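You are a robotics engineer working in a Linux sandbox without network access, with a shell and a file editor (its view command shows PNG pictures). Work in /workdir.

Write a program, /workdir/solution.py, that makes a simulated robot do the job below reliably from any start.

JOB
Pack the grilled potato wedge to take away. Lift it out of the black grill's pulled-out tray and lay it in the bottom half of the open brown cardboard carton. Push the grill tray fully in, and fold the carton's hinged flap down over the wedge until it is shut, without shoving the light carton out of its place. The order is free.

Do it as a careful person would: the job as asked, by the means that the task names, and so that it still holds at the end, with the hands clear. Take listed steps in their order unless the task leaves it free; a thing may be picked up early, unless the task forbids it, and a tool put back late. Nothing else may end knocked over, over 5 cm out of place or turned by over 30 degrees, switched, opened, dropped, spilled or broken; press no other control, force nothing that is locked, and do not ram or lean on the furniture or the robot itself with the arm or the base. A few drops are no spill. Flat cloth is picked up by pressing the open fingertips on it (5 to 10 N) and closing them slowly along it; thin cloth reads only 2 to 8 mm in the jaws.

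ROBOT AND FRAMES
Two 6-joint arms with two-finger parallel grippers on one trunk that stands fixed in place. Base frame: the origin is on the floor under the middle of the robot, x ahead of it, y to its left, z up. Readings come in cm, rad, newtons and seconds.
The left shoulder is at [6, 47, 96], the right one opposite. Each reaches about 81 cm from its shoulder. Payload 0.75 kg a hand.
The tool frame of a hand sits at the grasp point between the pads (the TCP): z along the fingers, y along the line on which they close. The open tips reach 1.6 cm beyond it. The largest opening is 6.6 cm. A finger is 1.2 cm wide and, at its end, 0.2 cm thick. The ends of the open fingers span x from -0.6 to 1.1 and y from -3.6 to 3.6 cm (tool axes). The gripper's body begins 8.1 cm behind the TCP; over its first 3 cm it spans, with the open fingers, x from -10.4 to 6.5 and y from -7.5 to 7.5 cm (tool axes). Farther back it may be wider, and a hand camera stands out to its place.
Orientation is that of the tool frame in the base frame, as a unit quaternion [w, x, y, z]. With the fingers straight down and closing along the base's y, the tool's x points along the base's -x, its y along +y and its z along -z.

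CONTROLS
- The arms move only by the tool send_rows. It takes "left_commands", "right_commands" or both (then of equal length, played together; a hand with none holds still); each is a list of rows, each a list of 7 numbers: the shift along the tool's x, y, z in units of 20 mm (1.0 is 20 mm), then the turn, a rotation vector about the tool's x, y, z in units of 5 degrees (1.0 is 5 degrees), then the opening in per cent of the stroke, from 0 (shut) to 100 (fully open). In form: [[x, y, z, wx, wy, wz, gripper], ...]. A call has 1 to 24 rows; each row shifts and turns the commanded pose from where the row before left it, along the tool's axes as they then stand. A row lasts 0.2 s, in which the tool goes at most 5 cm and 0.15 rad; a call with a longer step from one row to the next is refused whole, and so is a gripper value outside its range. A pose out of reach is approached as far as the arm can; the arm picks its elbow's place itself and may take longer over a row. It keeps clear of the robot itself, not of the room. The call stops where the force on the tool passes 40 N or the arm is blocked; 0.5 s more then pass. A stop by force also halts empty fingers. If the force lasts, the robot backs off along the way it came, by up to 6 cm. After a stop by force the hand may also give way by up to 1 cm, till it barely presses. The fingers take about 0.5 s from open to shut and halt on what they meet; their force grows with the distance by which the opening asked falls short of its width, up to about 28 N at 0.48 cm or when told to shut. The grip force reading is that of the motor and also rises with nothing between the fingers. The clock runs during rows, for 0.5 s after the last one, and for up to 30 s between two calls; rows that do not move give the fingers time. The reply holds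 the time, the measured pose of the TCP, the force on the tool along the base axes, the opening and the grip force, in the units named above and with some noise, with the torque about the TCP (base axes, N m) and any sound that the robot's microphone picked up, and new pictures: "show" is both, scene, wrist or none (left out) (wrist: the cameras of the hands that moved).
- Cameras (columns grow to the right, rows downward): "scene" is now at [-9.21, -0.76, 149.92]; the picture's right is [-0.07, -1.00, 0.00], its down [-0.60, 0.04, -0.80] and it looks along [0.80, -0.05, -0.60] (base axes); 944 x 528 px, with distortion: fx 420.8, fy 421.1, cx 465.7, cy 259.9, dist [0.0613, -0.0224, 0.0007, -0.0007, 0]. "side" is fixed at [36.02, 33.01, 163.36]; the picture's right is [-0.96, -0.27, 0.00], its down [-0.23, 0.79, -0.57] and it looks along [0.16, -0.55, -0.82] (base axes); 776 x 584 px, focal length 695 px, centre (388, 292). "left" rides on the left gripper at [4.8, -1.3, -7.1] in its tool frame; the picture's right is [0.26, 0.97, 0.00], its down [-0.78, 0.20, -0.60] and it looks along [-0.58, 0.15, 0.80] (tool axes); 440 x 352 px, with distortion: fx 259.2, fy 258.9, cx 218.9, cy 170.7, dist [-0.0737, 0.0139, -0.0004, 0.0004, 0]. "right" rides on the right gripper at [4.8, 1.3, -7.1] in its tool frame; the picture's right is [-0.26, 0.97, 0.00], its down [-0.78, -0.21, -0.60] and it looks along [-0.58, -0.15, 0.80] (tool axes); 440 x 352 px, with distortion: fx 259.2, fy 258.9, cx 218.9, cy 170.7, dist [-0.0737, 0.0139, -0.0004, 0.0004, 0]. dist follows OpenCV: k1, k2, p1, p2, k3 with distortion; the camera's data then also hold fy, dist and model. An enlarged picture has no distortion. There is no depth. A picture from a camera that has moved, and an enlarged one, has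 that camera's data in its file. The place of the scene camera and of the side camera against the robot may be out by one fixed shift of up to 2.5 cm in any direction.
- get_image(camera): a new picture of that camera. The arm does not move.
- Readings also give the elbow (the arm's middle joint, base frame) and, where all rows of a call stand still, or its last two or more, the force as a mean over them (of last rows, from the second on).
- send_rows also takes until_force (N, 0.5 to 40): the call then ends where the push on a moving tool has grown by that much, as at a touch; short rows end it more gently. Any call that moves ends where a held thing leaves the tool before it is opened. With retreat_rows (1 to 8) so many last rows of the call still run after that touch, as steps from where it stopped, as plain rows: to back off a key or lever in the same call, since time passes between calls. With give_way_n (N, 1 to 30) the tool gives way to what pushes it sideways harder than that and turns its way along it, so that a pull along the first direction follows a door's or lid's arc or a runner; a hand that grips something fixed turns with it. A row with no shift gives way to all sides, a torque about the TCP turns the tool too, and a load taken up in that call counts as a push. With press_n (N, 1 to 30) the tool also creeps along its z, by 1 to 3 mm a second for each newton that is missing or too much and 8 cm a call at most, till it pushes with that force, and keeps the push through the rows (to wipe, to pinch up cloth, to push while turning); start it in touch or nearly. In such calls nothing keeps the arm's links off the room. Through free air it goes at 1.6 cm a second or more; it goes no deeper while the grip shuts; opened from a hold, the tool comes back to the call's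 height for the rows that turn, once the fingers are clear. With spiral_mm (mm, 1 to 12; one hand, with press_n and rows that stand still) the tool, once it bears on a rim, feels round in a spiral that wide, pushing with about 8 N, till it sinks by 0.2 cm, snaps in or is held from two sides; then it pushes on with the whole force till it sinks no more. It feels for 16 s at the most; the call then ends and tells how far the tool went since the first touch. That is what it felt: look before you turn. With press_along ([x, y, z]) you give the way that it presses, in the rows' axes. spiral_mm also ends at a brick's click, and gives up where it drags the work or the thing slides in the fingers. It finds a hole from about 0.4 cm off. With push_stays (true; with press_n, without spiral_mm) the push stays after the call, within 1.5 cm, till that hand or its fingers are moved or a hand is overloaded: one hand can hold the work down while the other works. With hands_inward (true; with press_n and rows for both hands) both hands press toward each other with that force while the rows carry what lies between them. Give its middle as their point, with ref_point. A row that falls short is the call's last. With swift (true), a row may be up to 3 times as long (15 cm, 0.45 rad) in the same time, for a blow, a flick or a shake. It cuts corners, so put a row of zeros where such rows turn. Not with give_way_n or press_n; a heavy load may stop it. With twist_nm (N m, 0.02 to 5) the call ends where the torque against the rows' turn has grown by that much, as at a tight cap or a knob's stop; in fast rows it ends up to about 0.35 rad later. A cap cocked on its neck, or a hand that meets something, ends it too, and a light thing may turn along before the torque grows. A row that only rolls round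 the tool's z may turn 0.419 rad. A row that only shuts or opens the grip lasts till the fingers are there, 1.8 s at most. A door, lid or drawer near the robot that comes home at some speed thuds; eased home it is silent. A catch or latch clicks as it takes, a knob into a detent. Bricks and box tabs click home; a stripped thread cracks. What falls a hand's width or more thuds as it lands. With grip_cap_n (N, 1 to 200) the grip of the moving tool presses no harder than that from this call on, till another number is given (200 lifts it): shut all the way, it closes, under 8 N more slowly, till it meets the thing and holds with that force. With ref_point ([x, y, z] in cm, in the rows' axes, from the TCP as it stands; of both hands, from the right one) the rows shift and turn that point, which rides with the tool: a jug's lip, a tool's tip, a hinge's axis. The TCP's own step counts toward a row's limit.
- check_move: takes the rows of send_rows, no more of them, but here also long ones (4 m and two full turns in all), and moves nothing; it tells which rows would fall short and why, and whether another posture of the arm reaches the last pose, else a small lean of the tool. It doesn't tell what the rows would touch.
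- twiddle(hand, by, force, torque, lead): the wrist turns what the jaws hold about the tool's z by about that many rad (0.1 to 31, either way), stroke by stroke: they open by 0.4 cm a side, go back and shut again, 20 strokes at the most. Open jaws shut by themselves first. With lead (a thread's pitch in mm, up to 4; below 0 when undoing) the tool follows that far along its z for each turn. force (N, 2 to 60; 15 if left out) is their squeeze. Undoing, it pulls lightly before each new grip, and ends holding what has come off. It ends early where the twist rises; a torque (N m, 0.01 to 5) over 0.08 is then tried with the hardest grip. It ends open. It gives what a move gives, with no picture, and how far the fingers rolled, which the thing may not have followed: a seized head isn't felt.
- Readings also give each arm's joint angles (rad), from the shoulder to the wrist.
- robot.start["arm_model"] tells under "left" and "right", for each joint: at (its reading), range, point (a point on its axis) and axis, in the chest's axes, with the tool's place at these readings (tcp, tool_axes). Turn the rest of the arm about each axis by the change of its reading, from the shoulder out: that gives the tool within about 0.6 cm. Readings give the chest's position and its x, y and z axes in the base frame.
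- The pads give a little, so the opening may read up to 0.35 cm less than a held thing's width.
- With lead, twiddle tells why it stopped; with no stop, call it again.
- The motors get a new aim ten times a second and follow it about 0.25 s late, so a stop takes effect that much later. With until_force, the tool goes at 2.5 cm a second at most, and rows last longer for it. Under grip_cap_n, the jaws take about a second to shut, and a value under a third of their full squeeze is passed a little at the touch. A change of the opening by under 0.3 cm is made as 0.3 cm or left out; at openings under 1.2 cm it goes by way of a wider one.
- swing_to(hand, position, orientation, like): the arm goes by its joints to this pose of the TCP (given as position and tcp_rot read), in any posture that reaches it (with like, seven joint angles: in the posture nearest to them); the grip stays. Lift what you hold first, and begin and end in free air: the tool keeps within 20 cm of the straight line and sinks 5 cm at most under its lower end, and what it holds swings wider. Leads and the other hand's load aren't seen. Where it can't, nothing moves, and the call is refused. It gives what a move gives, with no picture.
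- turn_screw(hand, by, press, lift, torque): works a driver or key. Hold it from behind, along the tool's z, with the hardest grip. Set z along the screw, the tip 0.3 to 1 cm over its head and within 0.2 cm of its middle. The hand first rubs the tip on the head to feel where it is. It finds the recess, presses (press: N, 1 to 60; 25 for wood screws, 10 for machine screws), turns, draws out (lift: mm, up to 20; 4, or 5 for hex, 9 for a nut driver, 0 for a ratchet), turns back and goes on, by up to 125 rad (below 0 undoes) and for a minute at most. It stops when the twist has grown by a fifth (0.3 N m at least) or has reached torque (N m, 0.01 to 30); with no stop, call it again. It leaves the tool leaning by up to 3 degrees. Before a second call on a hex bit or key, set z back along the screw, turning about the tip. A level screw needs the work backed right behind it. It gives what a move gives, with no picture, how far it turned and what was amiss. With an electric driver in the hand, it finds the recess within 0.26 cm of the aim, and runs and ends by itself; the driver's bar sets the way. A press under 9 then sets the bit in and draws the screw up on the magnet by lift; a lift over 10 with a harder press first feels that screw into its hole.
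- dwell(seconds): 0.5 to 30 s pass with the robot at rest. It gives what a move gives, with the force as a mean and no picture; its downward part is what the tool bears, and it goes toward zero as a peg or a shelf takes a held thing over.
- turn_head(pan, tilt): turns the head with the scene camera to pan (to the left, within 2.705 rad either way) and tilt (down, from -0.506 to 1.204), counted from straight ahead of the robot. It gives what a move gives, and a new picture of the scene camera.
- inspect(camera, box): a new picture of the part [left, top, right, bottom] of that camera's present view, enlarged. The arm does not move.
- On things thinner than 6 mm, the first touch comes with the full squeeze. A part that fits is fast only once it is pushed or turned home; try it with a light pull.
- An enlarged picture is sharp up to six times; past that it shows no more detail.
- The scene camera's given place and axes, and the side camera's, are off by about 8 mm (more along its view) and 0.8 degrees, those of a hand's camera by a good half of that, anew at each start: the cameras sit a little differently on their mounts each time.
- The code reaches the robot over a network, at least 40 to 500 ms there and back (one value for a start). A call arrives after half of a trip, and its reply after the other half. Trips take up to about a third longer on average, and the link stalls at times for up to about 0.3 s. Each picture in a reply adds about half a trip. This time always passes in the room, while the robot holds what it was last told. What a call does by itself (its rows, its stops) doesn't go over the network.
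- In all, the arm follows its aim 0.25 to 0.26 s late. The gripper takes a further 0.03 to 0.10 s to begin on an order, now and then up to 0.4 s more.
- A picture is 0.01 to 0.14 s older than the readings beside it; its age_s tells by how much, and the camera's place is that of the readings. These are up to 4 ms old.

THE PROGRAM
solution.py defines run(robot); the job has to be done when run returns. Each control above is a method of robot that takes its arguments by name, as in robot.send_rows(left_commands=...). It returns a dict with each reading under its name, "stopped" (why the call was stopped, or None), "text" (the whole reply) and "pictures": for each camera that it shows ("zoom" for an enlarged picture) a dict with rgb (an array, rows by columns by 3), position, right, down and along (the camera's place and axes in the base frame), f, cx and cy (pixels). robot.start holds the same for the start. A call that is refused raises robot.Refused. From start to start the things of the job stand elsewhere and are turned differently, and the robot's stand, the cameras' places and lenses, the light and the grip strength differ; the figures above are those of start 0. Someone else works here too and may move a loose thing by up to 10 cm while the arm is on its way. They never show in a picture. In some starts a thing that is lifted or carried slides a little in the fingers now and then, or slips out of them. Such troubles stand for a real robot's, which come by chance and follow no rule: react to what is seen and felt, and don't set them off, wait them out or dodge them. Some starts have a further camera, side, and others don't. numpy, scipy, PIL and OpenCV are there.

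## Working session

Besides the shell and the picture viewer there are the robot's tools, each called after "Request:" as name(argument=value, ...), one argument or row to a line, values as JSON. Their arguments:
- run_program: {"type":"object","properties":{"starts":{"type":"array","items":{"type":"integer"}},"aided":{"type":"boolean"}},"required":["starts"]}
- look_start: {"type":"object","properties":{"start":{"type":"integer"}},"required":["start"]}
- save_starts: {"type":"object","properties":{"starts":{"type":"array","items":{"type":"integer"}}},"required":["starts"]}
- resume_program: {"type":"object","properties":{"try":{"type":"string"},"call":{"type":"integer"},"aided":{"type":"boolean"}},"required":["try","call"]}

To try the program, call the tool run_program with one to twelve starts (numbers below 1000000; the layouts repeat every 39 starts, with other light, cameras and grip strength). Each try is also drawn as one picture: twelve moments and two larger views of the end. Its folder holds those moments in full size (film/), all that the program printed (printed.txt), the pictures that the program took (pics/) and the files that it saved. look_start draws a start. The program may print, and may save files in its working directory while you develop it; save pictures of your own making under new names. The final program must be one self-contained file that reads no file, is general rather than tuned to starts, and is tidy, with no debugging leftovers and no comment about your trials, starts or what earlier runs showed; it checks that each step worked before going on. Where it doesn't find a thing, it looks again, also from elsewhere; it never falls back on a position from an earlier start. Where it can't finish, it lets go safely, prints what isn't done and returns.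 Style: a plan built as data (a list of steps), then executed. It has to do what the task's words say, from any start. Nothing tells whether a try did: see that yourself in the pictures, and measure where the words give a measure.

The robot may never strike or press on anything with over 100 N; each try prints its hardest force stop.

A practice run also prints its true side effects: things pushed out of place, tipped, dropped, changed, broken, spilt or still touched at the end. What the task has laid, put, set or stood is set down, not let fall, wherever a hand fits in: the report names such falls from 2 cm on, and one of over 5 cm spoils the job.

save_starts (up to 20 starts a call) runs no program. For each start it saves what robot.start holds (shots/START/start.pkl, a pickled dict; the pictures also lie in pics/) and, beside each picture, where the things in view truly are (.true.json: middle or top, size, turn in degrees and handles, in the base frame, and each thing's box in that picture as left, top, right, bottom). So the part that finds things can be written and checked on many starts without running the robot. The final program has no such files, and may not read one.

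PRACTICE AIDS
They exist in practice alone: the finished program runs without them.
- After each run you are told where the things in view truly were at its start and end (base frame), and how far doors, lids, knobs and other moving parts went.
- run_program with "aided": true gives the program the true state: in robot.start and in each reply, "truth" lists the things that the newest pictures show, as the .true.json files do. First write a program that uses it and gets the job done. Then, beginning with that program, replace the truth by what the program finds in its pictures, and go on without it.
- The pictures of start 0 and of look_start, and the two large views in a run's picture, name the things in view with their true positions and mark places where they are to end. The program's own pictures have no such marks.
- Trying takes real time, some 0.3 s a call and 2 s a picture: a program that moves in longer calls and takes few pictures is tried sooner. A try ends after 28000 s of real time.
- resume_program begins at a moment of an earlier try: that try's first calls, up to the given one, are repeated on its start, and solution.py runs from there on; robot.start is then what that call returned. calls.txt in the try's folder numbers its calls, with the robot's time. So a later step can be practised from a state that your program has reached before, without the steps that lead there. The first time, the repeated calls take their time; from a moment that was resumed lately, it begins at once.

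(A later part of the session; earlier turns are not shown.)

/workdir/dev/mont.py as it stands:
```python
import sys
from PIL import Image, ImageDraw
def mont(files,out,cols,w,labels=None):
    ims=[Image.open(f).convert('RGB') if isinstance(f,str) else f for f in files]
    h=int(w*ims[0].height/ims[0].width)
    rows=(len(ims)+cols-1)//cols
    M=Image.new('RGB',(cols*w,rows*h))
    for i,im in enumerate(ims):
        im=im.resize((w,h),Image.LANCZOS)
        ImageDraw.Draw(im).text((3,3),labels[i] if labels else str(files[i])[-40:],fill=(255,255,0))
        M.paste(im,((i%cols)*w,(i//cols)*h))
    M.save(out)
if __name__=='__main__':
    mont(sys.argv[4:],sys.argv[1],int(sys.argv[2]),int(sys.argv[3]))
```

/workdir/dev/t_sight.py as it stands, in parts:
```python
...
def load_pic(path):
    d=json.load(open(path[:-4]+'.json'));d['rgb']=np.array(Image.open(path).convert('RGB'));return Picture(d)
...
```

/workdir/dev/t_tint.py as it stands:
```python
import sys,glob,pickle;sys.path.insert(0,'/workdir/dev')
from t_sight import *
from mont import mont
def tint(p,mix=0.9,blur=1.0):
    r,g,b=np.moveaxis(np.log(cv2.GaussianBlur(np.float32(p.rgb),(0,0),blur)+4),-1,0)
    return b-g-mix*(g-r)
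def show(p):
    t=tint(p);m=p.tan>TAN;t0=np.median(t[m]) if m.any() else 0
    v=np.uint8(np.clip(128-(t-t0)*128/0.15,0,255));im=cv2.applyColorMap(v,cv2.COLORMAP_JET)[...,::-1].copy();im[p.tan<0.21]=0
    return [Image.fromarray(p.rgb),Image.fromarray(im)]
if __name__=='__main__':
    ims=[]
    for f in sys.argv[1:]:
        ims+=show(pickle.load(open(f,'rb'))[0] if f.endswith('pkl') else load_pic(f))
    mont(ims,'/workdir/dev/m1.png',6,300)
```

```bash
cd /workdir && cat > dev/picof.py <<'EOF'
import sys,glob,json
run=sys.argv[1];calls={int(l.split()[0]):float(l.split()[1]) for l in open(run+'/calls.txt') if l[0].isdigit()}
print(open(sorted(glob.glob(run+'/pics/*right.json'))[5]).read()[:600])
EOF
python3 dev/picof.py runs/028_start14; ls runs/028_start14/pics/*right.png | xargs -n1 basename | tr '\n' ' '
```

```text
{"position": [42.67, -23.45, 96.03], "right": [-0.032, -0.9995, 0.0019], "down": [-0.9989, 0.0319, -0.0335], "along": [0.0334, -0.003, -0.9995], "f": 259.2, "cx": 218.9, "cy": 170.7, "fy": 258.9, "dist": [-0.0737, 0.0139, -0.0004, 0.0004, 0], "model": "radial", "age_s": 0.019}
000_right.png 003_right.png 017_right.png 019_right.png 028_right.png 034_right.png 038_right.png 055_right.png 064_right.png 070_right.png 074_right.png 100_right.png 108_right.png 110_right.png 147_right.png 157_right.png 159_right.png 162_right.png 164_right.png 171_right.png 174_right.png 177_right.png 182_right.png 184_right.png 189_right.png 193_right.png 197_right.png 201_right.png 206_right.png 209_right.png 216_right.png 218_right.png 221_right.png 226_right.png 228_right.png 233_right.png 235_right.png 237_right.png 241_right.png 243_right.png 249_right.png 252_right.png 254_right.png 259_right.png 261_right.png 266_right.png 268_right.png 270_right.png 275_right.png 277_right.png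 282_right.png 284_right.png 286_right.png 291_right.png 293_right.png 298_right.png 300_right.png 302_right.png 306_right.png 308_right.png 313_right.png 315_right.png 317_right.png 321_right.png 323_right.png 328_right.png 330_right.png 332_right.png 337_right.png 339_right.png 344_right.png 346_right.png 348_right.png 352_right.png 354_right.png 359_right.png 361_right.png 363_right.png 367_right.png 369_right.png 374_right.png 376_right.png 378_right.png 381_right.png 383_right.png 389_right.png 391_right.png 393_right.png 396_right.png 401_right.png 
```

```bash
cd /workdir && cat > dev/t_tan.py <<'EOF'
import sys,glob,pickle;sys.path.insert(0,'/workdir/dev')
from t_sight import *
from t_tint import show
from mont import mont
ims=[]
for f in sys.argv[1:]:
    p=load_pic(f);ims+=show(p)
    ims.append(Image.fromarray(cv2.applyColorMap(np.uint8(np.clip(p.tan/0.5,0,1)*255),cv2.COLORMAP_JET)[...,::-1].copy()))
mont(ims,'/workdir/dev/m1.png',6,300)
EOF
cd runs/028_start14/pics; python3 /workdir/dev/t_tan.py 171_right.png 174_right.png 189_right.png 193_right.png 216_right.png 218_right.png 100_right.png 108_right.png
```

```text
(no output)
```

View /workdir/dev/m1.png

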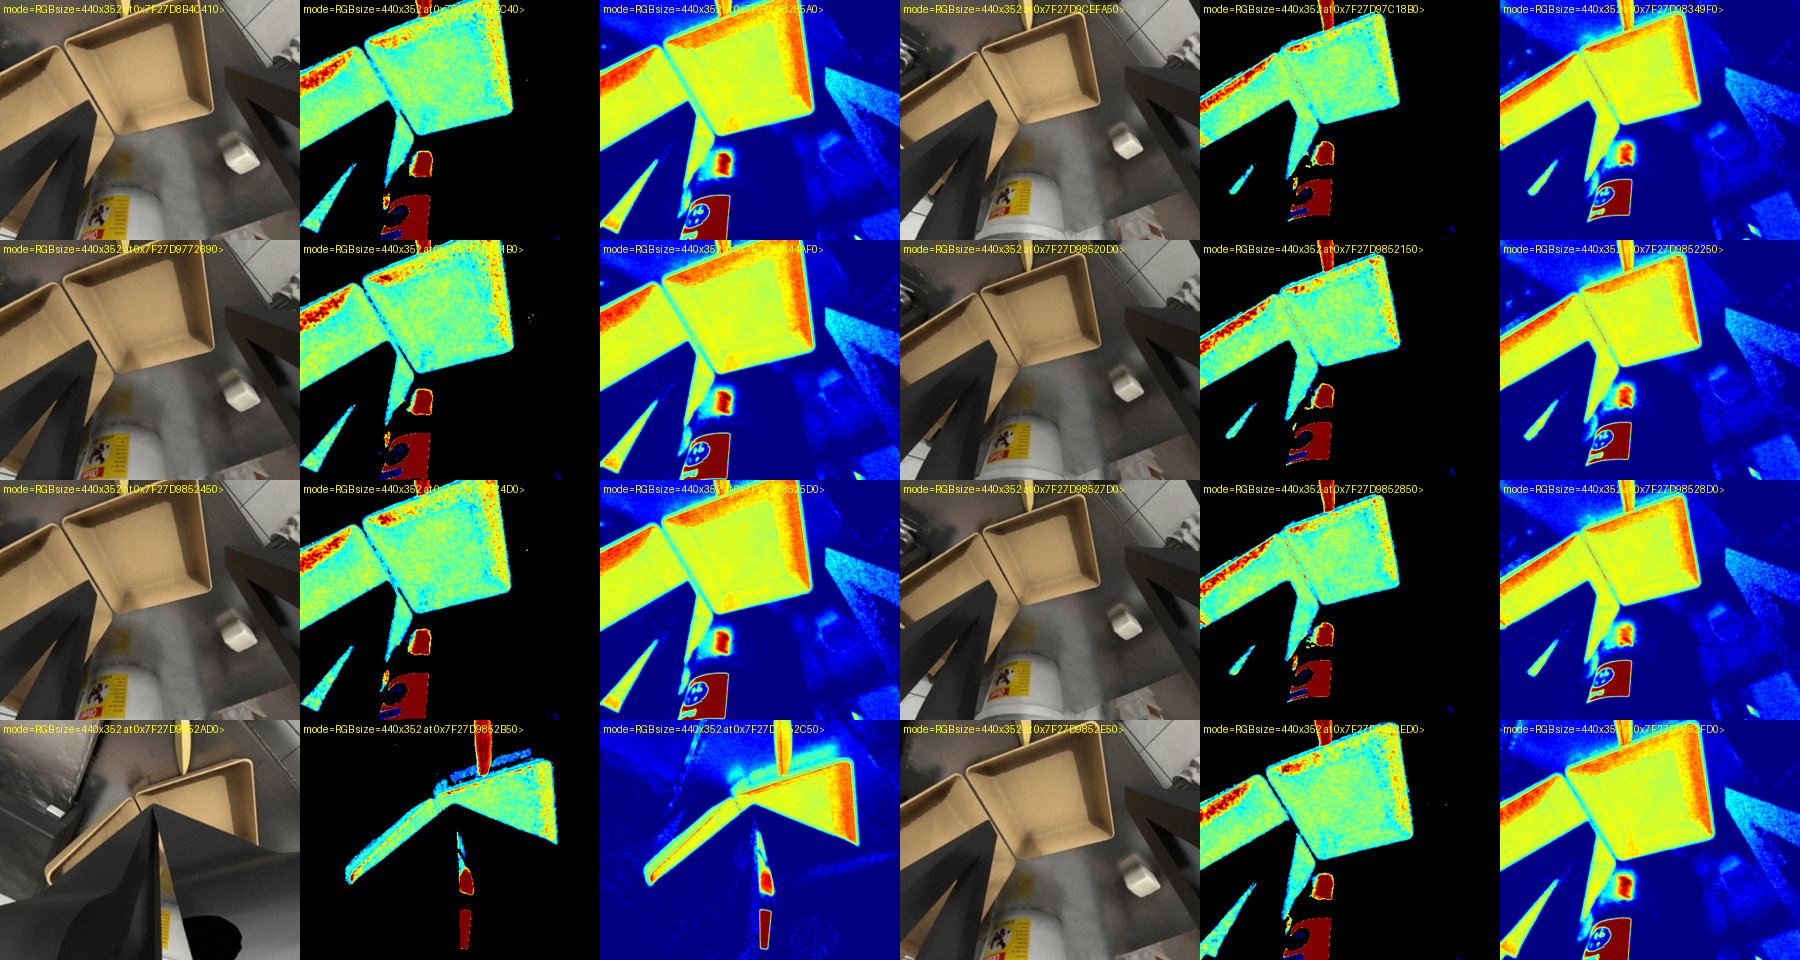

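```bash
cd /workdir && wc -l src/*.py && cat src/a_base.py src/b_vision.py
```

```text
  245 src/a_base.py
  361 src/b_vision.py
  294 src/c_arm.py
  231 src/d_plan.py
  211 src/e_job.py
  298 src/f_run.py
 1640 total
"""Pack a potato wedge: lay it in the carton, push the grill tray in, fold the flap shut.

Lengths are in cm and angles in rad. The world is the base frame as the scene camera sees it; each
arm learns how its own readings differ from that. A hand pose is six numbers: the place of the TCP,
the yaw of the tool's -x, and the lean of the fingers (a horizontal vector as long as the angle).
"""
import itertools
from dataclasses import dataclass, replace
from typing import Callable

import cv2
import numpy as np
from scipy.ndimage import map_coordinates
from scipy.optimize import least_squares
from scipy.spatial.transform import Rotation

X, Y, Z = np.eye(3)
FINGERS_DOWN = np.diag([-1.0, 1.0, -1.0])


class Setback(Exception):
    """A step did not go as planned; the message says what was seen or felt."""


# ---------------------------------------------------------------------------------------- geometry

def turn(vector):
    """Rotation matrices from rotation vectors."""
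    vector = np.asarray(vector, float)
    return Rotation.from_rotvec(vector.reshape(-1, 3)).as_matrix().reshape(vector.shape + (3,))


def about(axis, angle):
    return turn(np.asarray(angle, float)[..., None] * axis)


def wrap(angle):
    return (angle + np.pi) % (2 * np.pi) - np.pi


def heading(yaw):
    return np.stack([np.cos(yaw), np.sin(yaw), np.zeros_like(yaw)], -1)


def bearing(vector):
    return np.arctan2(vector[..., 1], vector[..., 0])


def length(vector):
    return np.linalg.norm(vector, axis=-1)


def choices(*options):
    """Every combination of the options, as one array for each of them."""
    return np.array(list(itertools.product(*options)), float).T


def frames(poses):
    """The tool's axes, as columns, for hand poses."""
    lean = np.stack([poses[..., 5], -poses[..., 4], np.zeros_like(poses[..., 4])], -1)
    return turn(lean) @ about(Z, poses[..., 3]) @ FINGERS_DOWN


def pose_of(place, frame):
    fingers = frame[:, 2]
    across = max(length(fingers[:2]), 1e-9)
    lean = fingers[:2] / across * np.arctan2(across, -fingers[2])
    upright = turn([lean[1], -lean[0], 0]).T @ frame
    return np.r_[place, bearing(-upright[:, 0]), lean]


def poses_at(place, yaw, pitch, roll, point):
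    """Poses that put a point of the tool at a place; pitch leans along the yaw, roll across it."""
    lean = pitch[:, None] * heading(yaw) + roll[:, None] * heading(yaw + np.pi / 2)
    poses = np.c_[np.broadcast_to(place, lean.shape), yaw, lean[:, :2]]
    poses[:, :3] -= (frames(poses) @ point[..., None])[..., 0]
    return poses


def shifted(poses, by):
    by = np.asarray(by, float)
    return poses + np.concatenate([by, np.zeros_like(by)], -1)


def between(start, end, step, swing=0.1):
    """Poses from just after start up to end, at most step and swing apart."""
    gap = end - start
    count = int(max(length(gap[:3]) / step, length(gap[3:]) / swing)) + 1
    return start + np.arange(1, count + 1)[:, None] / count * gap


@dataclass(frozen=True)
class Box:
    """Something to keep the hand away from. The fingers may touch it where their radius is under touch."""
    centre: np.ndarray
    axes: np.ndarray
    half: np.ndarray
    margin: float
    touch: float = 0.0

    @classmethod
    def spanning(cls, origin, axes, low, high, margin, touch=0.0):
        low, high = np.array(low, float), np.array(high, float)
        return cls(origin + axes @ (low + high) / 2, axes, np.abs(high - low) / 2, margin, touch)

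    def distance(self, points):
        excess = np.abs((points - self.centre) @ self.axes) - self.half
        return length(np.maximum(excess, 0)) + np.minimum(excess.max(-1), 0)


# -------------------------------------------------------------------------------------- the things

@dataclass(frozen=True)
class Carton:
    """A clamshell of two tapered halves. Yaw points from the hinge to the front wall."""
    base: np.ndarray
    yaw: float
    flap: float

    FLOOR, RIM, HEIGHT, CORNER = 5.5, 6.5, 3.6, 0.7
    HINGE, FLAP_MIDDLE, FLAP_TOP, FLAP_DEPTH = 6.62, 6.7, 5.65, 3.45
    TAB_HALF, TAB_START, TAB_END = 1.85, 12.9, 14.4
    THICKNESS = 0.25

    @property
    def axes(self):
        return about(Z, self.yaw)

    @property
    def hinge(self):
        return self.base + self.axes @ [-self.HINGE, 0, self.HEIGHT]

    @property
    def flap_axes(self):
        """Columns: away from the hinge, along the hinge, out of the flap's top."""
        return self.axes @ about(Y, -self.flap)

    @property
    def middle(self):
        return (self.base + self.hinge + self.flap_axes @ [self.FLAP_MIDDLE, 0, self.FLAP_DEPTH]) / 2

    @classmethod
    def rounded_square(cls, half, height):
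        arc = heading(np.linspace(0, np.pi / 2, 4)) * cls.CORNER + [half - cls.CORNER, half - cls.CORNER, height]
        return np.concatenate([arc * [a, b, 1] for a in (1, -1) for b in (1, -1)])

    def hulls(self):
        """Corner points of the bottom half, the flap and its tab."""
        bottom = np.r_[self.rounded_square(self.FLOOR, 0), self.rounded_square(self.RIM, self.HEIGHT)]
        flap = np.r_[self.rounded_square(self.RIM, 0), self.rounded_square(self.FLAP_TOP, self.FLAP_DEPTH)]
        tab = choices((self.TAB_START, self.TAB_END), (-self.TAB_HALF, self.TAB_HALF), (0.1, 0.25)).T
        hinge, flap_axes = self.hinge, self.flap_axes
        return [self.base + bottom @ self.axes.T,
                hinge + (flap + self.FLAP_MIDDLE * X) @ flap_axes.T,
                hinge + tab @ flap_axes.T]

    @classmethod
    def walls(cls, origin, axes, lower, upper, height, margin):
        slant = np.arctan2(upper - lower, height)
        half = np.array([0.1, max(lower, upper) - 0.3, np.hypot(upper - lower, height) / 2])
        sides = [axes @ about(Z, quarter * np.pi / 2) for quarter in range(4)]
        return [Box(origin + side @ [(lower + upper) / 2, 0, height / 2], side @ about(Y, slant), half, margin)
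                for side in sides]

    def bottom_boxes(self, margin=1.8):
        return self.walls(self.base, self.axes, self.FLOOR, self.RIM, self.HEIGHT, margin)

    def flap_boxes(self, margin=2.2):
        """The flap's top, its tab and its four walls."""
        axes, top = self.flap_axes, self.FLAP_TOP
        centre = self.hinge + axes[:, 0] * self.FLAP_MIDDLE
        return [Box.spanning(centre, axes, (-top, -top, self.FLAP_DEPTH - 0.2), (top, top, self.FLAP_DEPTH), margin),
                Box.spanning(self.hinge, axes, (self.TAB_START, -self.TAB_HALF, 0),
                             (self.TAB_END, self.TAB_HALF, 0.3), margin),
                *self.walls(centre, axes, self.RIM, top, self.FLAP_DEPTH, margin)]

    def boxes(self):
        return self.bottom_boxes() + self.flap_boxes()

    def gap(self, points):
        """How far points on the worktop lie from the carton's foot."""
        return length(np.maximum(np.abs((points - self.base) @ self.axes)[..., :2] - self.FLOOR, 0))

    def adjusted(self, change):
        return Carton(self.base + change[:3], self.yaw + change[3], self.flap + change[4])

    def differs(self, other):
        """How far, roughly, any part lies from the same part of the other."""
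        return max(length(a - b).max() for a, b in zip(self.hulls(), other.hulls()))


@dataclass(frozen=True)
class Grill:
    """Front is the foot of the middle of its front face, yaw points inward, out is the tray's travel."""
    front: np.ndarray
    yaw: float
    out: float = 0.0

    HALF_WIDTH, DEPTH, HEIGHT, SLOT, TABLE_EDGE = 19.8, 24.7, 9.2, 6.2, 20.0
    RUNNER = (0.1, 17.55, 5.0)
    TRAY_HALF, TRAY_FLOOR, TRAY_RIM, TRAY_WALL, TRAY_LIP = 18.0, 2.0, 3.4, 1.7, 2.8

    @property
    def axes(self):
        return about(Z, self.yaw)

    def local(self, point):
        return (point - self.front) @ self.axes

    def at(self, inward, left, up):
        return self.front + self.axes @ [inward, left, up]

    def box(self, low, high, margin, touch=0.0):
        return Box.spanning(self.front, self.axes, low, high, margin, touch)

    def body_boxes(self):
        """The housing round its slot, and the waffle iron and the round pail in a row with it."""
        wide, half = self.HALF_WIDTH, self.TRAY_HALF
        return [self.box((0, -wide, self.SLOT), (self.DEPTH, wide, self.HEIGHT), 1.8),
                self.box((0, half, 0), (self.DEPTH, wide, self.HEIGHT), 1.5),
                self.box((0, -half, 0), (self.DEPTH, -wide, self.HEIGHT), 1.5),
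                self.box((1, wide, 0), (self.DEPTH, wide + 21, self.HEIGHT), 1.5),
                *[Box(self.at(20.5, 50.4, 11), about(Z, sixth * np.pi / 3), np.array([9.3, 5.4, 11]), 2.0)
                  for sixth in range(3)]]

    def tray_boxes(self):
        half, wall, rim = self.TRAY_HALF, -self.out - self.TRAY_WALL, self.TRAY_RIM
        return [self.box((wall, -half, 0), (5, half, self.TRAY_FLOOR), 1.5, touch=1.0),
                self.box((wall, half - 0.4, 0), (0, half + 0.2, rim), 0.8),
                self.box((wall, 0.4 - half, 0), (0, -half - 0.2, rim), 0.8),
                self.box((-self.out - self.TRAY_LIP, -half, 0), (wall + 0.4, half, rim), 0.8)]

    def in_tray(self, point):
        inward, left, _ = self.local(point)
        return -self.out - self.TRAY_WALL < inward < 4 and abs(left) < self.TRAY_HALF


@dataclass(frozen=True)
class Wedge:
    """Foot is the point on its support under its middle; seen is how much of its length showed."""
    foot: np.ndarray
    yaw: float
    seen: float

    LENGTH, HALF_WIDTH, HALF_HEIGHT = 6.8, 0.85, 0.6


# ------------------------------------------------------------------------------------------ vision

TAN = 0.24


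class Picture:
    """A picture without distortion or colour cast, with its camera."""

    def __init__(self, data):
        rgb = data["rgb"]
        self.focal = data["f"]
        self.centre = np.array([data["cx"], data["cy"]]) - 0.5
        self.origin = np.array(data["position"], float)
        self.axes = np.array([data["right"], data["down"], data["along"]], float).T
        if data.get("dist") is not None:
            ideal = np.array([[self.focal, 0, self.centre[0]], [0, self.focal, self.centre[1]], [0, 0, 1]])
            lens = ideal.copy()
            lens[1, 1] = data["fy"]
            rgb = cv2.undistort(rgb, lens, np.array(data["dist"], float), None, ideal)
        self.rgb = rgb
        samples = rgb[::3, ::3].reshape(-1, 3).astype(np.float32)
        samples = samples[(samples.max(1) < 245) & (samples.min(1) > 25)]
        cast = np.log(samples / samples[:, 1:2])
        grey = cast[np.abs(cast[:, 0] - cast[:, 2]) < 0.3]
        gain = np.exp(-np.median(grey, axis=0)) if len(grey) else np.ones(3, np.float32)
        image = cv2.GaussianBlur(rgb * gain, (0, 0), 0.7)
        self.light = image[..., :2].mean(2)
        self.yellow = self.light - image[..., 2]
        self.tan = self.yellow / (self.light + 20)
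        self.hidden = np.zeros(rgb.shape[:2], bool)

    def project(self, points):
        local = (points - self.origin) @ self.axes
        return self.centre + self.focal * local[..., :2] / np.maximum(local[..., 2:], 0.5)

    def cast(self, pixels, height):
        """Where the rays through these pixels meet a level plane."""
        flat = (np.asarray(pixels, float) - self.centre) / self.focal
        rays = np.concatenate([flat, np.ones_like(flat[..., :1])], -1) @ self.axes.T
        return self.origin + rays * (height - self.origin[2]) / np.minimum(rays[..., 2:], -1e-3)

    def scale(self, point):
        """Pixels to a cm at this point."""
        return self.focal / ((point - self.origin) @ self.axes[:, 2])

    def cover(self, hulls):
        mask = np.zeros(self.hidden.shape, np.uint8)
        for hull in hulls:
            cv2.fillConvexPoly(mask, cv2.convexHull(self.project(hull).round().astype(np.int32)), 1)
        return mask > 0

    def hide(self, hulls):
        """Marks the dark pixels that parts of the robot may account for."""
        self.hidden |= self.cover(hulls) & grown((self.tan < 0.12) & (self.light < 100), 3)


def grown(mask, by):
    return cv2.dilate(np.uint8(mask), np.ones((2 * int(by) + 1,) * 2, np.uint8)) > 0


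def sample(image, pixels, outside=np.nan):
    return map_coordinates(image, [pixels[..., 1], pixels[..., 0]], order=1, cval=outside)


def climb(score, start, reaches, count):
    """Maximises a score of many candidates at once on ever finer grids round the best so far."""
    best = np.array(start, float)
    for stage, reach in enumerate(reaches):
        grid = best + choices(*[np.linspace(-r, r, count if r else 1) for r in reach]).T
        values = score(grid, stage)
        best = grid[values.argmax()]
    return best, values.max()


def finger_offset(picture, half_opening):
    """How far a hand camera sits from its stated place, from the outline of the open fingers.

    The picture's camera is given in the tool frame. Returns the offset and a quality from 0 to 1.
    """
    outline = np.array([[-1.47, 0.38, -2.5], [-0.3, 0, 1.6], [0.9, 0, 1.6], [0.9, 0.2, 1.6], [1.56, 1.65, -1.5]])
    edges = [(side, (outline[[i, i + 1]] + half_opening * Y) * [1, side, 1], count)
             for side in (1, -1) for i, count in ((0, 20), (1, 8), (3, 16))]
    shade = np.log(picture.light + 15)
    blurred = [cv2.GaussianBlur(shade, (0, 0), blur) for blur in (3, 3, 1, 1)]

    def contrast(offsets, stage):
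        steps = []
        for side, ends, count in edges:
            start, end = np.moveaxis(picture.project(ends - offsets[:, None]), 1, 0)
            pixels = start[:, None] + np.linspace(0.05, 0.95, count)[:, None] * (end - start)[:, None]
            outward = side * (end - start)[:, None, ::-1] * [1, -1] / length(end - start)[:, None, None]
            reach = outward * (3 if stage < 2 else 1.2)
            steps.append(sample(blurred[stage], pixels + reach) - sample(blurred[stage], pixels - reach))
        return np.tanh(np.nan_to_num(np.concatenate(steps, 1)) / 0.3).mean(1)

    return climb(contrast, np.zeros(3), [[reach] * 3 for reach in (1.5, 0.4, 0.2, 0.06)], 11)


def silhouette(pixel_sets, spacing=4):
    """Points on the outer outline of overlapping convex shapes: two corners, a share and a normal each."""
    orders = [cv2.convexHull(np.float32(pixels), returnPoints=False)[:, 0] for pixels in pixel_sets]
    rings = [np.float32(pixels[order]) for pixels, order in zip(pixel_sets, orders)]
    found, first = [], 0
    for pixels, order, ring in zip(pixel_sets, orders, rings):
        for i, j in zip(order, np.roll(order, -1)):
            edge = pixels[j] - pixels[i]
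            count = min(round(length(edge) / spacing), 150)
            normal = edge[::-1] * [1, -1] / max(length(edge), 1e-9)
            normal *= np.sign(normal @ (pixels[i] - pixels.mean(0)))
            for share in (np.arange(count) + 0.5) / max(count, 1):
                point = tuple(map(float, pixels[i] + share * edge))
                if all(cv2.pointPolygonTest(other, point, True) < -2 for other in rings if other is not ring):
                    found.append((first + i, first + j, share, *normal))
        first += len(pixels)
    found = np.array(found).reshape(-1, 5)
    return found[:, 0].astype(int), found[:, 1].astype(int), found[:, 2:3], found[:, 3:]


def tan_edges(picture, pixels, normals, reach):
    """The edge of something tan that lies nearest along each normal, and a weight for it."""
    steps = np.arange(-reach - 3, reach + 3.01, 0.5)
    lines = pixels[:, None] + steps[:, None] * normals[:, None]
    tan, yellow, steps = sample(picture.tan, lines), sample(picture.yellow, lines), steps[6:-6]
    drop = np.nan_to_num(yellow[:, 4:-8] - yellow[:, 8:-4])
    inside, outside = np.nan_to_num(tan[:, :-12]), np.nan_to_num(tan[:, 12:], nan=9)
    visible = sample(np.float32(picture.hidden), lines[:, 6:-6], 1) < 0.5
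    merit = drop * ((inside > TAN) & (outside < inside + 0.03) & visible)
    merit *= np.clip((inside - outside) / 0.12, 0.05, 1) * np.exp(-0.7 * (steps / reach) ** 2)
    rows, best = np.arange(len(pixels)), merit.argmax(1)
    near = np.clip(best[:, None] + np.arange(-3, 4), 0, len(steps) - 1)
    peak = np.maximum(drop[rows[:, None], near] - 0.5 * drop[rows, best][:, None], 0) + 1e-9
    shift = (peak * steps[near]).sum(1) / peak.sum(1)
    strength = merit[rows, best]
    return pixels + shift[:, None] * normals, np.clip(strength / 15, 0, 1) * (strength > 3)


@dataclass(frozen=True)
class CartonFit:
    """The carton as a picture shows it; twist is the error in the camera's turn."""
    carton: Carton
    twist: np.ndarray
    matched: float
    overlap: float

    @property
    def good(self):
        return self.matched > 0.4 and self.overlap > 0.8

    @property
    def merit(self):
        return self.matched + 2 * self.overlap


def twisted_hulls(carton, twist, pivot):
    return [pivot + (hull - pivot) @ turn(twist) for hull in carton.hulls()]


def fit_carton(picture, prior, start, spread, pivot):
    """Aligns the carton's outline with the picture.

    Start and spread hold eight numbers: the change in place, yaw and flap, and the camera's twist.
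    """
    def corners(change):
        return [picture.project(hull) for hull in twisted_hulls(prior.adjusted(change), change[5:], pivot)]

    change, spread = np.array(start, float), np.array(spread, float)
    weights = np.zeros(1)
    for reach in (18, 12, 7, 4, 2.5, 2):
        i, j, share, normals = silhouette(corners(change))
        if len(share) < 20:
            break

        def outline(change):
            pixels = np.concatenate(corners(change))
            return pixels[i] * (1 - share) + pixels[j] * share

        edges, weights = tan_edges(picture, outline(change), normals, reach)
        change = least_squares(
            lambda change: np.r_[((outline(change) - edges) * normals).sum(1) * weights, 1.5 * change / spread],
            change, loss="soft_l1", f_scale=max(0.5, reach / 6), x_scale=spread, max_nfev=8).x
    carton = prior.adjusted(change)
    model = picture.cover(twisted_hulls(carton, change[5:], pivot))
    tan, visible = picture.tan > TAN, grown(model, np.clip(1.5 * picture.scale(carton.base), 1, 60)) & ~picture.hidden
    overlap = (model & tan & visible).sum() / max(((model | tan) & visible).sum(), 1)
    return CartonFit(carton, change[5:], np.mean(weights > 0.3), overlap)


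def slide_to_match(picture, hull_sets, shrink=4):
    """For each shape: how well it covers the tan pixels at its best place, and the shift to there."""
    evidence = np.float32(np.where(picture.tan > TAN, 1, np.where(picture.hidden, 0, -1)))
    evidence = cv2.resize(evidence, None, fx=1 / shrink, fy=1 / shrink, interpolation=cv2.INTER_AREA)
    border = max(evidence.shape) // 3
    evidence = np.pad(evidence, border, constant_values=-0.1)
    results = []
    for hulls in hull_sets:
        shape = cv2.resize(np.float32(picture.cover(hulls)), None, fx=1 / shrink, fy=1 / shrink,
                           interpolation=cv2.INTER_AREA)
        _, merit, _, corner = cv2.minMaxLoc(cv2.matchTemplate(evidence, shape, cv2.TM_CCORR))
        results.append((merit, (np.array(corner) - border) * shrink))
    return results


def search_carton(picture, base, flaps, height_spread):
    """The best fit of a carton that is turned any way and stands near base."""
    guesses = [Carton(base, yaw, flap) for yaw in np.radians(np.arange(0, 360, 10)) for flap in flaps]
    matches = slide_to_match(picture, [guess.hulls() for guess in guesses])
    fits, tried = [], []
    for k in np.argsort([-merit for merit, _ in matches]):
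        guess = guesses[k]
        if any(abs(wrap(guess.yaw - other.yaw)) < 0.3 and abs(guess.flap - other.flap) < 0.3 for other in tried):
            continue
        tried.append(guess)
        middle = guess.middle
        moved = picture.cast(picture.project(middle) + matches[k][1], middle[2]) - middle
        spread = [3, 3, height_spread, 0.3, 0.3, 1e-4, 1e-4, 1e-4]
        fits.append(fit_carton(picture, replace(guess, base=base + moved), np.zeros(8), spread, picture.origin))
        if len(fits) == 4:
            break
    return max(fits, key=lambda fit: fit.merit)


def sight_carton(picture, carton, tcp, place_spread):
    """Fits a known carton in a hand's picture, to learn the error in the hand's place and turn."""
    spins = [picture.axes[:, 2] * angle for angle in np.linspace(-0.2, 0.2, 7)]
    matches = slide_to_match(picture, [twisted_hulls(carton, spin, tcp) for spin in spins], shrink=2)
    fits = []
    for k in np.argsort([-merit for merit, _ in matches])[:2]:
        shift = matches[k][1] / picture.scale(carton.middle)
        start = np.r_[picture.axes[:, :2] @ shift, 0, 0, spins[k]]
        fits.append(fit_carton(picture, carton, start, [place_spread] * 3 + [1e-4, 1e-4] + [0.08] * 3, tcp))
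    return max(fits, key=lambda fit: fit.merit)


def patches(mask):
    """The connected patches of a mask, the largest first."""
    count, labels, stats, _ = cv2.connectedComponentsWithStats(np.uint8(mask))
    order = 1 + np.argsort(-stats[1:count, cv2.CC_STAT_AREA])
    return [labels == k for k in order[:12] if stats[k, cv2.CC_STAT_AREA] >= 15]


def pixels_of(patch):
    return np.argwhere(patch)[:, ::-1]


def grill_probes(reach):
    """Points on the grill in pairs, the first of which looks lighter, with a weight for each pair."""
    wide, deep, top = Grill.HALF_WIDTH, Grill.DEPTH, Grill.HEIGHT
    pairs = []
    for left in np.linspace(-0.9, 0.9, 14) * wide:
        pairs.append(([deep + reach, left, top], [deep - reach, left, top], 0.5))
        pairs += [([0.1, left, top], [0.1 + side * 2 * reach, left, top], 0.7) for side in (1, -1)]
    for inward in np.linspace(0.05, 0.95, 10) * deep:
        pairs.append(([inward, -wide - reach, top], [inward, -wide + reach, top], 1))
    for side, shift, beside in itertools.product((1, -1), (-0.7, 0.7), (Z * (0.8 + reach), Y * (0.6 + reach))):
        runner = np.array(Grill.RUNNER) * [1, side, 1] + shift * Y
        pairs.append((runner, runner + beside * [1, np.sign(shift), 1], 2))
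    lighter, darker, weights = (np.array(column, float) for column in zip(*pairs))
    return lighter, darker, weights / weights.sum()


def locate_grill(picture, table, near=None):
    """The grill as a dark slab with two light runner ends, and a quality from 0 to 1."""
    shade = np.log(picture.light + 10)

    def placed(points, options):
        feet = np.c_[options[:, :2], np.full(len(options), table)]
        return picture.project(feet[:, None] + points @ about(Z, -options[:, 2]))

    if near is None:
        options = choices(np.arange(30, 80, 1.5), np.arange(-60, 60, 1.5), np.arange(-0.45, 0.46, 0.075)).T
        lighter, darker, _ = grill_probes(1.5)
        edge = (lighter[:, 0] > Grill.DEPTH) | (lighter[:, 1] < -Grill.HALF_WIDTH)
        slab = choices(np.linspace(2, Grill.DEPTH - 2, 4), np.linspace(-17, 17, 6), [Grill.HEIGHT]).T
        soft = cv2.GaussianBlur(shade, (0, 0), 2)
        merit = np.concatenate([
            np.minimum(sample(soft, placed(lighter[edge], part), 0) - sample(soft, placed(darker[edge], part), 9),
                       0.7).mean(1) - 3 * sample(soft, placed(slab, part), 9).std(1)
            for part in np.array_split(options, 16)])
        start = options[merit.argmax()]
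    else:
        start = np.r_[near.front[:2], near.yaw]
    scale = picture.scale(np.r_[start[:2], table])
    stages = [(grill_probes(reach), cv2.GaussianBlur(shade, (0, 0), reach * scale / 2)) for reach in (1, 0.5, 0.3)]

    def contrast(options, stage):
        (lighter, darker, weights), image = stages[stage]
        step = sample(image, placed(lighter, options)) - sample(image, placed(darker, options))
        return np.tanh(np.nan_to_num(step) / 0.3) @ weights

    (x, y, yaw), quality = climb(contrast, start, [(3, 3, 0.12), (0.9, 0.9, 0.035), (0.4, 0.4, 0.015)], 11)
    return Grill(np.array([x, y, table]), yaw), quality


def tray_travel(picture, grill):
    """How far the tray is out, from the glints on its front rim, and how clearly they stand out."""
    travels = np.arange(-2.5, 21, 0.1)
    travel, left = choices(travels, np.linspace(-15, 15, 61))
    points = grill.front + np.c_[-travel - Grill.TRAY_LIP, left, 0 * left + Grill.TRAY_RIM] @ grill.axes.T
    pixels = picture.project(points)
    strip = sample(np.log(picture.light + 10), pixels).reshape(len(travels), -1)
    clear = sample(np.float32(picture.hidden | (picture.tan > TAN)), pixels, 1).reshape(strip.shape) < 0.5
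    ripple = np.nan_to_num(np.abs(strip[2:] - strip[:-2])) * clear[1:-1]
    profile = np.convolve(ripple.sum(1) / np.maximum(clear[1:-1].sum(1), 20), np.hanning(31) / 15, "same")
    return travels[1 + profile.argmax()], profile.max()


def measure_wedge(picture, patch, support):
    """The wedge that this patch shows if it lies on this support, else None.

    What lies off the axis of the patch's thick part is a reflection in the tray's wall.
    """
    weights = cv2.distanceTransform(np.uint8(patch), cv2.DIST_L2, 5)[patch].astype(float) ** 4
    points = picture.cast(pixels_of(patch), support + Wedge.HALF_HEIGHT)[:, :2]
    _, directions = np.linalg.eigh(np.cov(points.T, aweights=weights))
    near = np.abs((points - np.average(points, 0, weights)) @ directions[:, 0]) < 1.4
    if near.mean() < 0.65:
        return None
    points = points[near]
    _, directions = np.linalg.eigh(np.cov(points.T))
    low, high = np.percentile(points @ directions, [0.5, 99.5], axis=0)
    width, span = high - low
    if not (3 < span < 8.6 and width > 0.9 and span > 1.4 * width):
        return None
    middle = directions @ [points.mean(0) @ directions[:, 0], (low[1] + high[1]) / 2]
    yaw = bearing(directions[:, 1])
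    along, across = ((points - middle) @ about(Z, yaw)[:2, :2]).T
    return Wedge(np.r_[middle, support], wrap(yaw + np.pi * (np.polyfit(along, across, 2)[0] > 0)), span)


def loose_wedges(picture, carton, grill):
    """What may be the wedge, in the tray or on the worktop; the likeliest first."""
    near_carton = grown(picture.cover(carton.hulls()), np.clip(0.6 * picture.scale(carton.middle), 1, 20))
    table, floor, found = grill.front[2], grill.front[2] + Grill.TRAY_FLOOR, []
    for patch in patches((picture.tan > 0.21) & ~near_carton):
        yellow, around = np.median(picture.yellow[patch]), picture.yellow[grown(patch, 5) & ~grown(patch, 2)]
        if not 0.25 < np.median(picture.tan[patch]) < 0.45 or np.mean(around > 0.55 * yellow) > 0.35:
            continue
        in_tray = grill.in_tray(picture.cast(pixels_of(patch).mean(0), floor + Wedge.HALF_HEIGHT))
        wedge = measure_wedge(picture, patch, floor if in_tray else table)
        if wedge and (in_tray or yellow > 26 and grill.local(wedge.foot)[0] < 3):
            found.append((yellow * (1.5 if in_tray else 1), wedge))
    return [wedge for _, wedge in sorted(found, key=lambda entry: -entry[0])]


def floor_mark(picture, carton):
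    """How clearly something of the wedge's shape is less blue than the carton's floor on both its sides.

    A shadow shifts the hue as well, and so vanishes for one of the mixes.
    """
    blurred = cv2.GaussianBlur(np.float32(picture.rgb), (0, 0), 0.2 * picture.scale(carton.base))
    red, green, blue = np.moveaxis(np.log(blurred + 4), -1, 0)
    x, y, yaw = choices(*[np.arange(-4.5, 4.6, 0.3)] * 2, np.arange(16) * np.pi / 16)
    spines = np.c_[x, y, 0 * x + Wedge.HALF_HEIGHT][:, None] + np.linspace(-2, 2, 5)[:, None] * heading(yaw)[:, None]
    inside = np.abs(spines[..., :2]).max((1, 2)) < Carton.FLOOR - 0.5
    flanks = np.multiply.outer([-1.7, 0, 1.7], heading(yaw[inside] + np.pi / 2)[:, None])
    pixels = picture.project(carton.base + (spines[inside] + flanks) @ carton.axes.T)
    tints = np.array([sample(blue - green - mix * (green - red), pixels) for mix in (0.5, 0.9, 1.3)])
    contrast = np.nan_to_num(tints[:, ::2] - tints[:, 1:2]).min((0, 1))
    return np.sort(contrast, 1)[:, 1].max()
```

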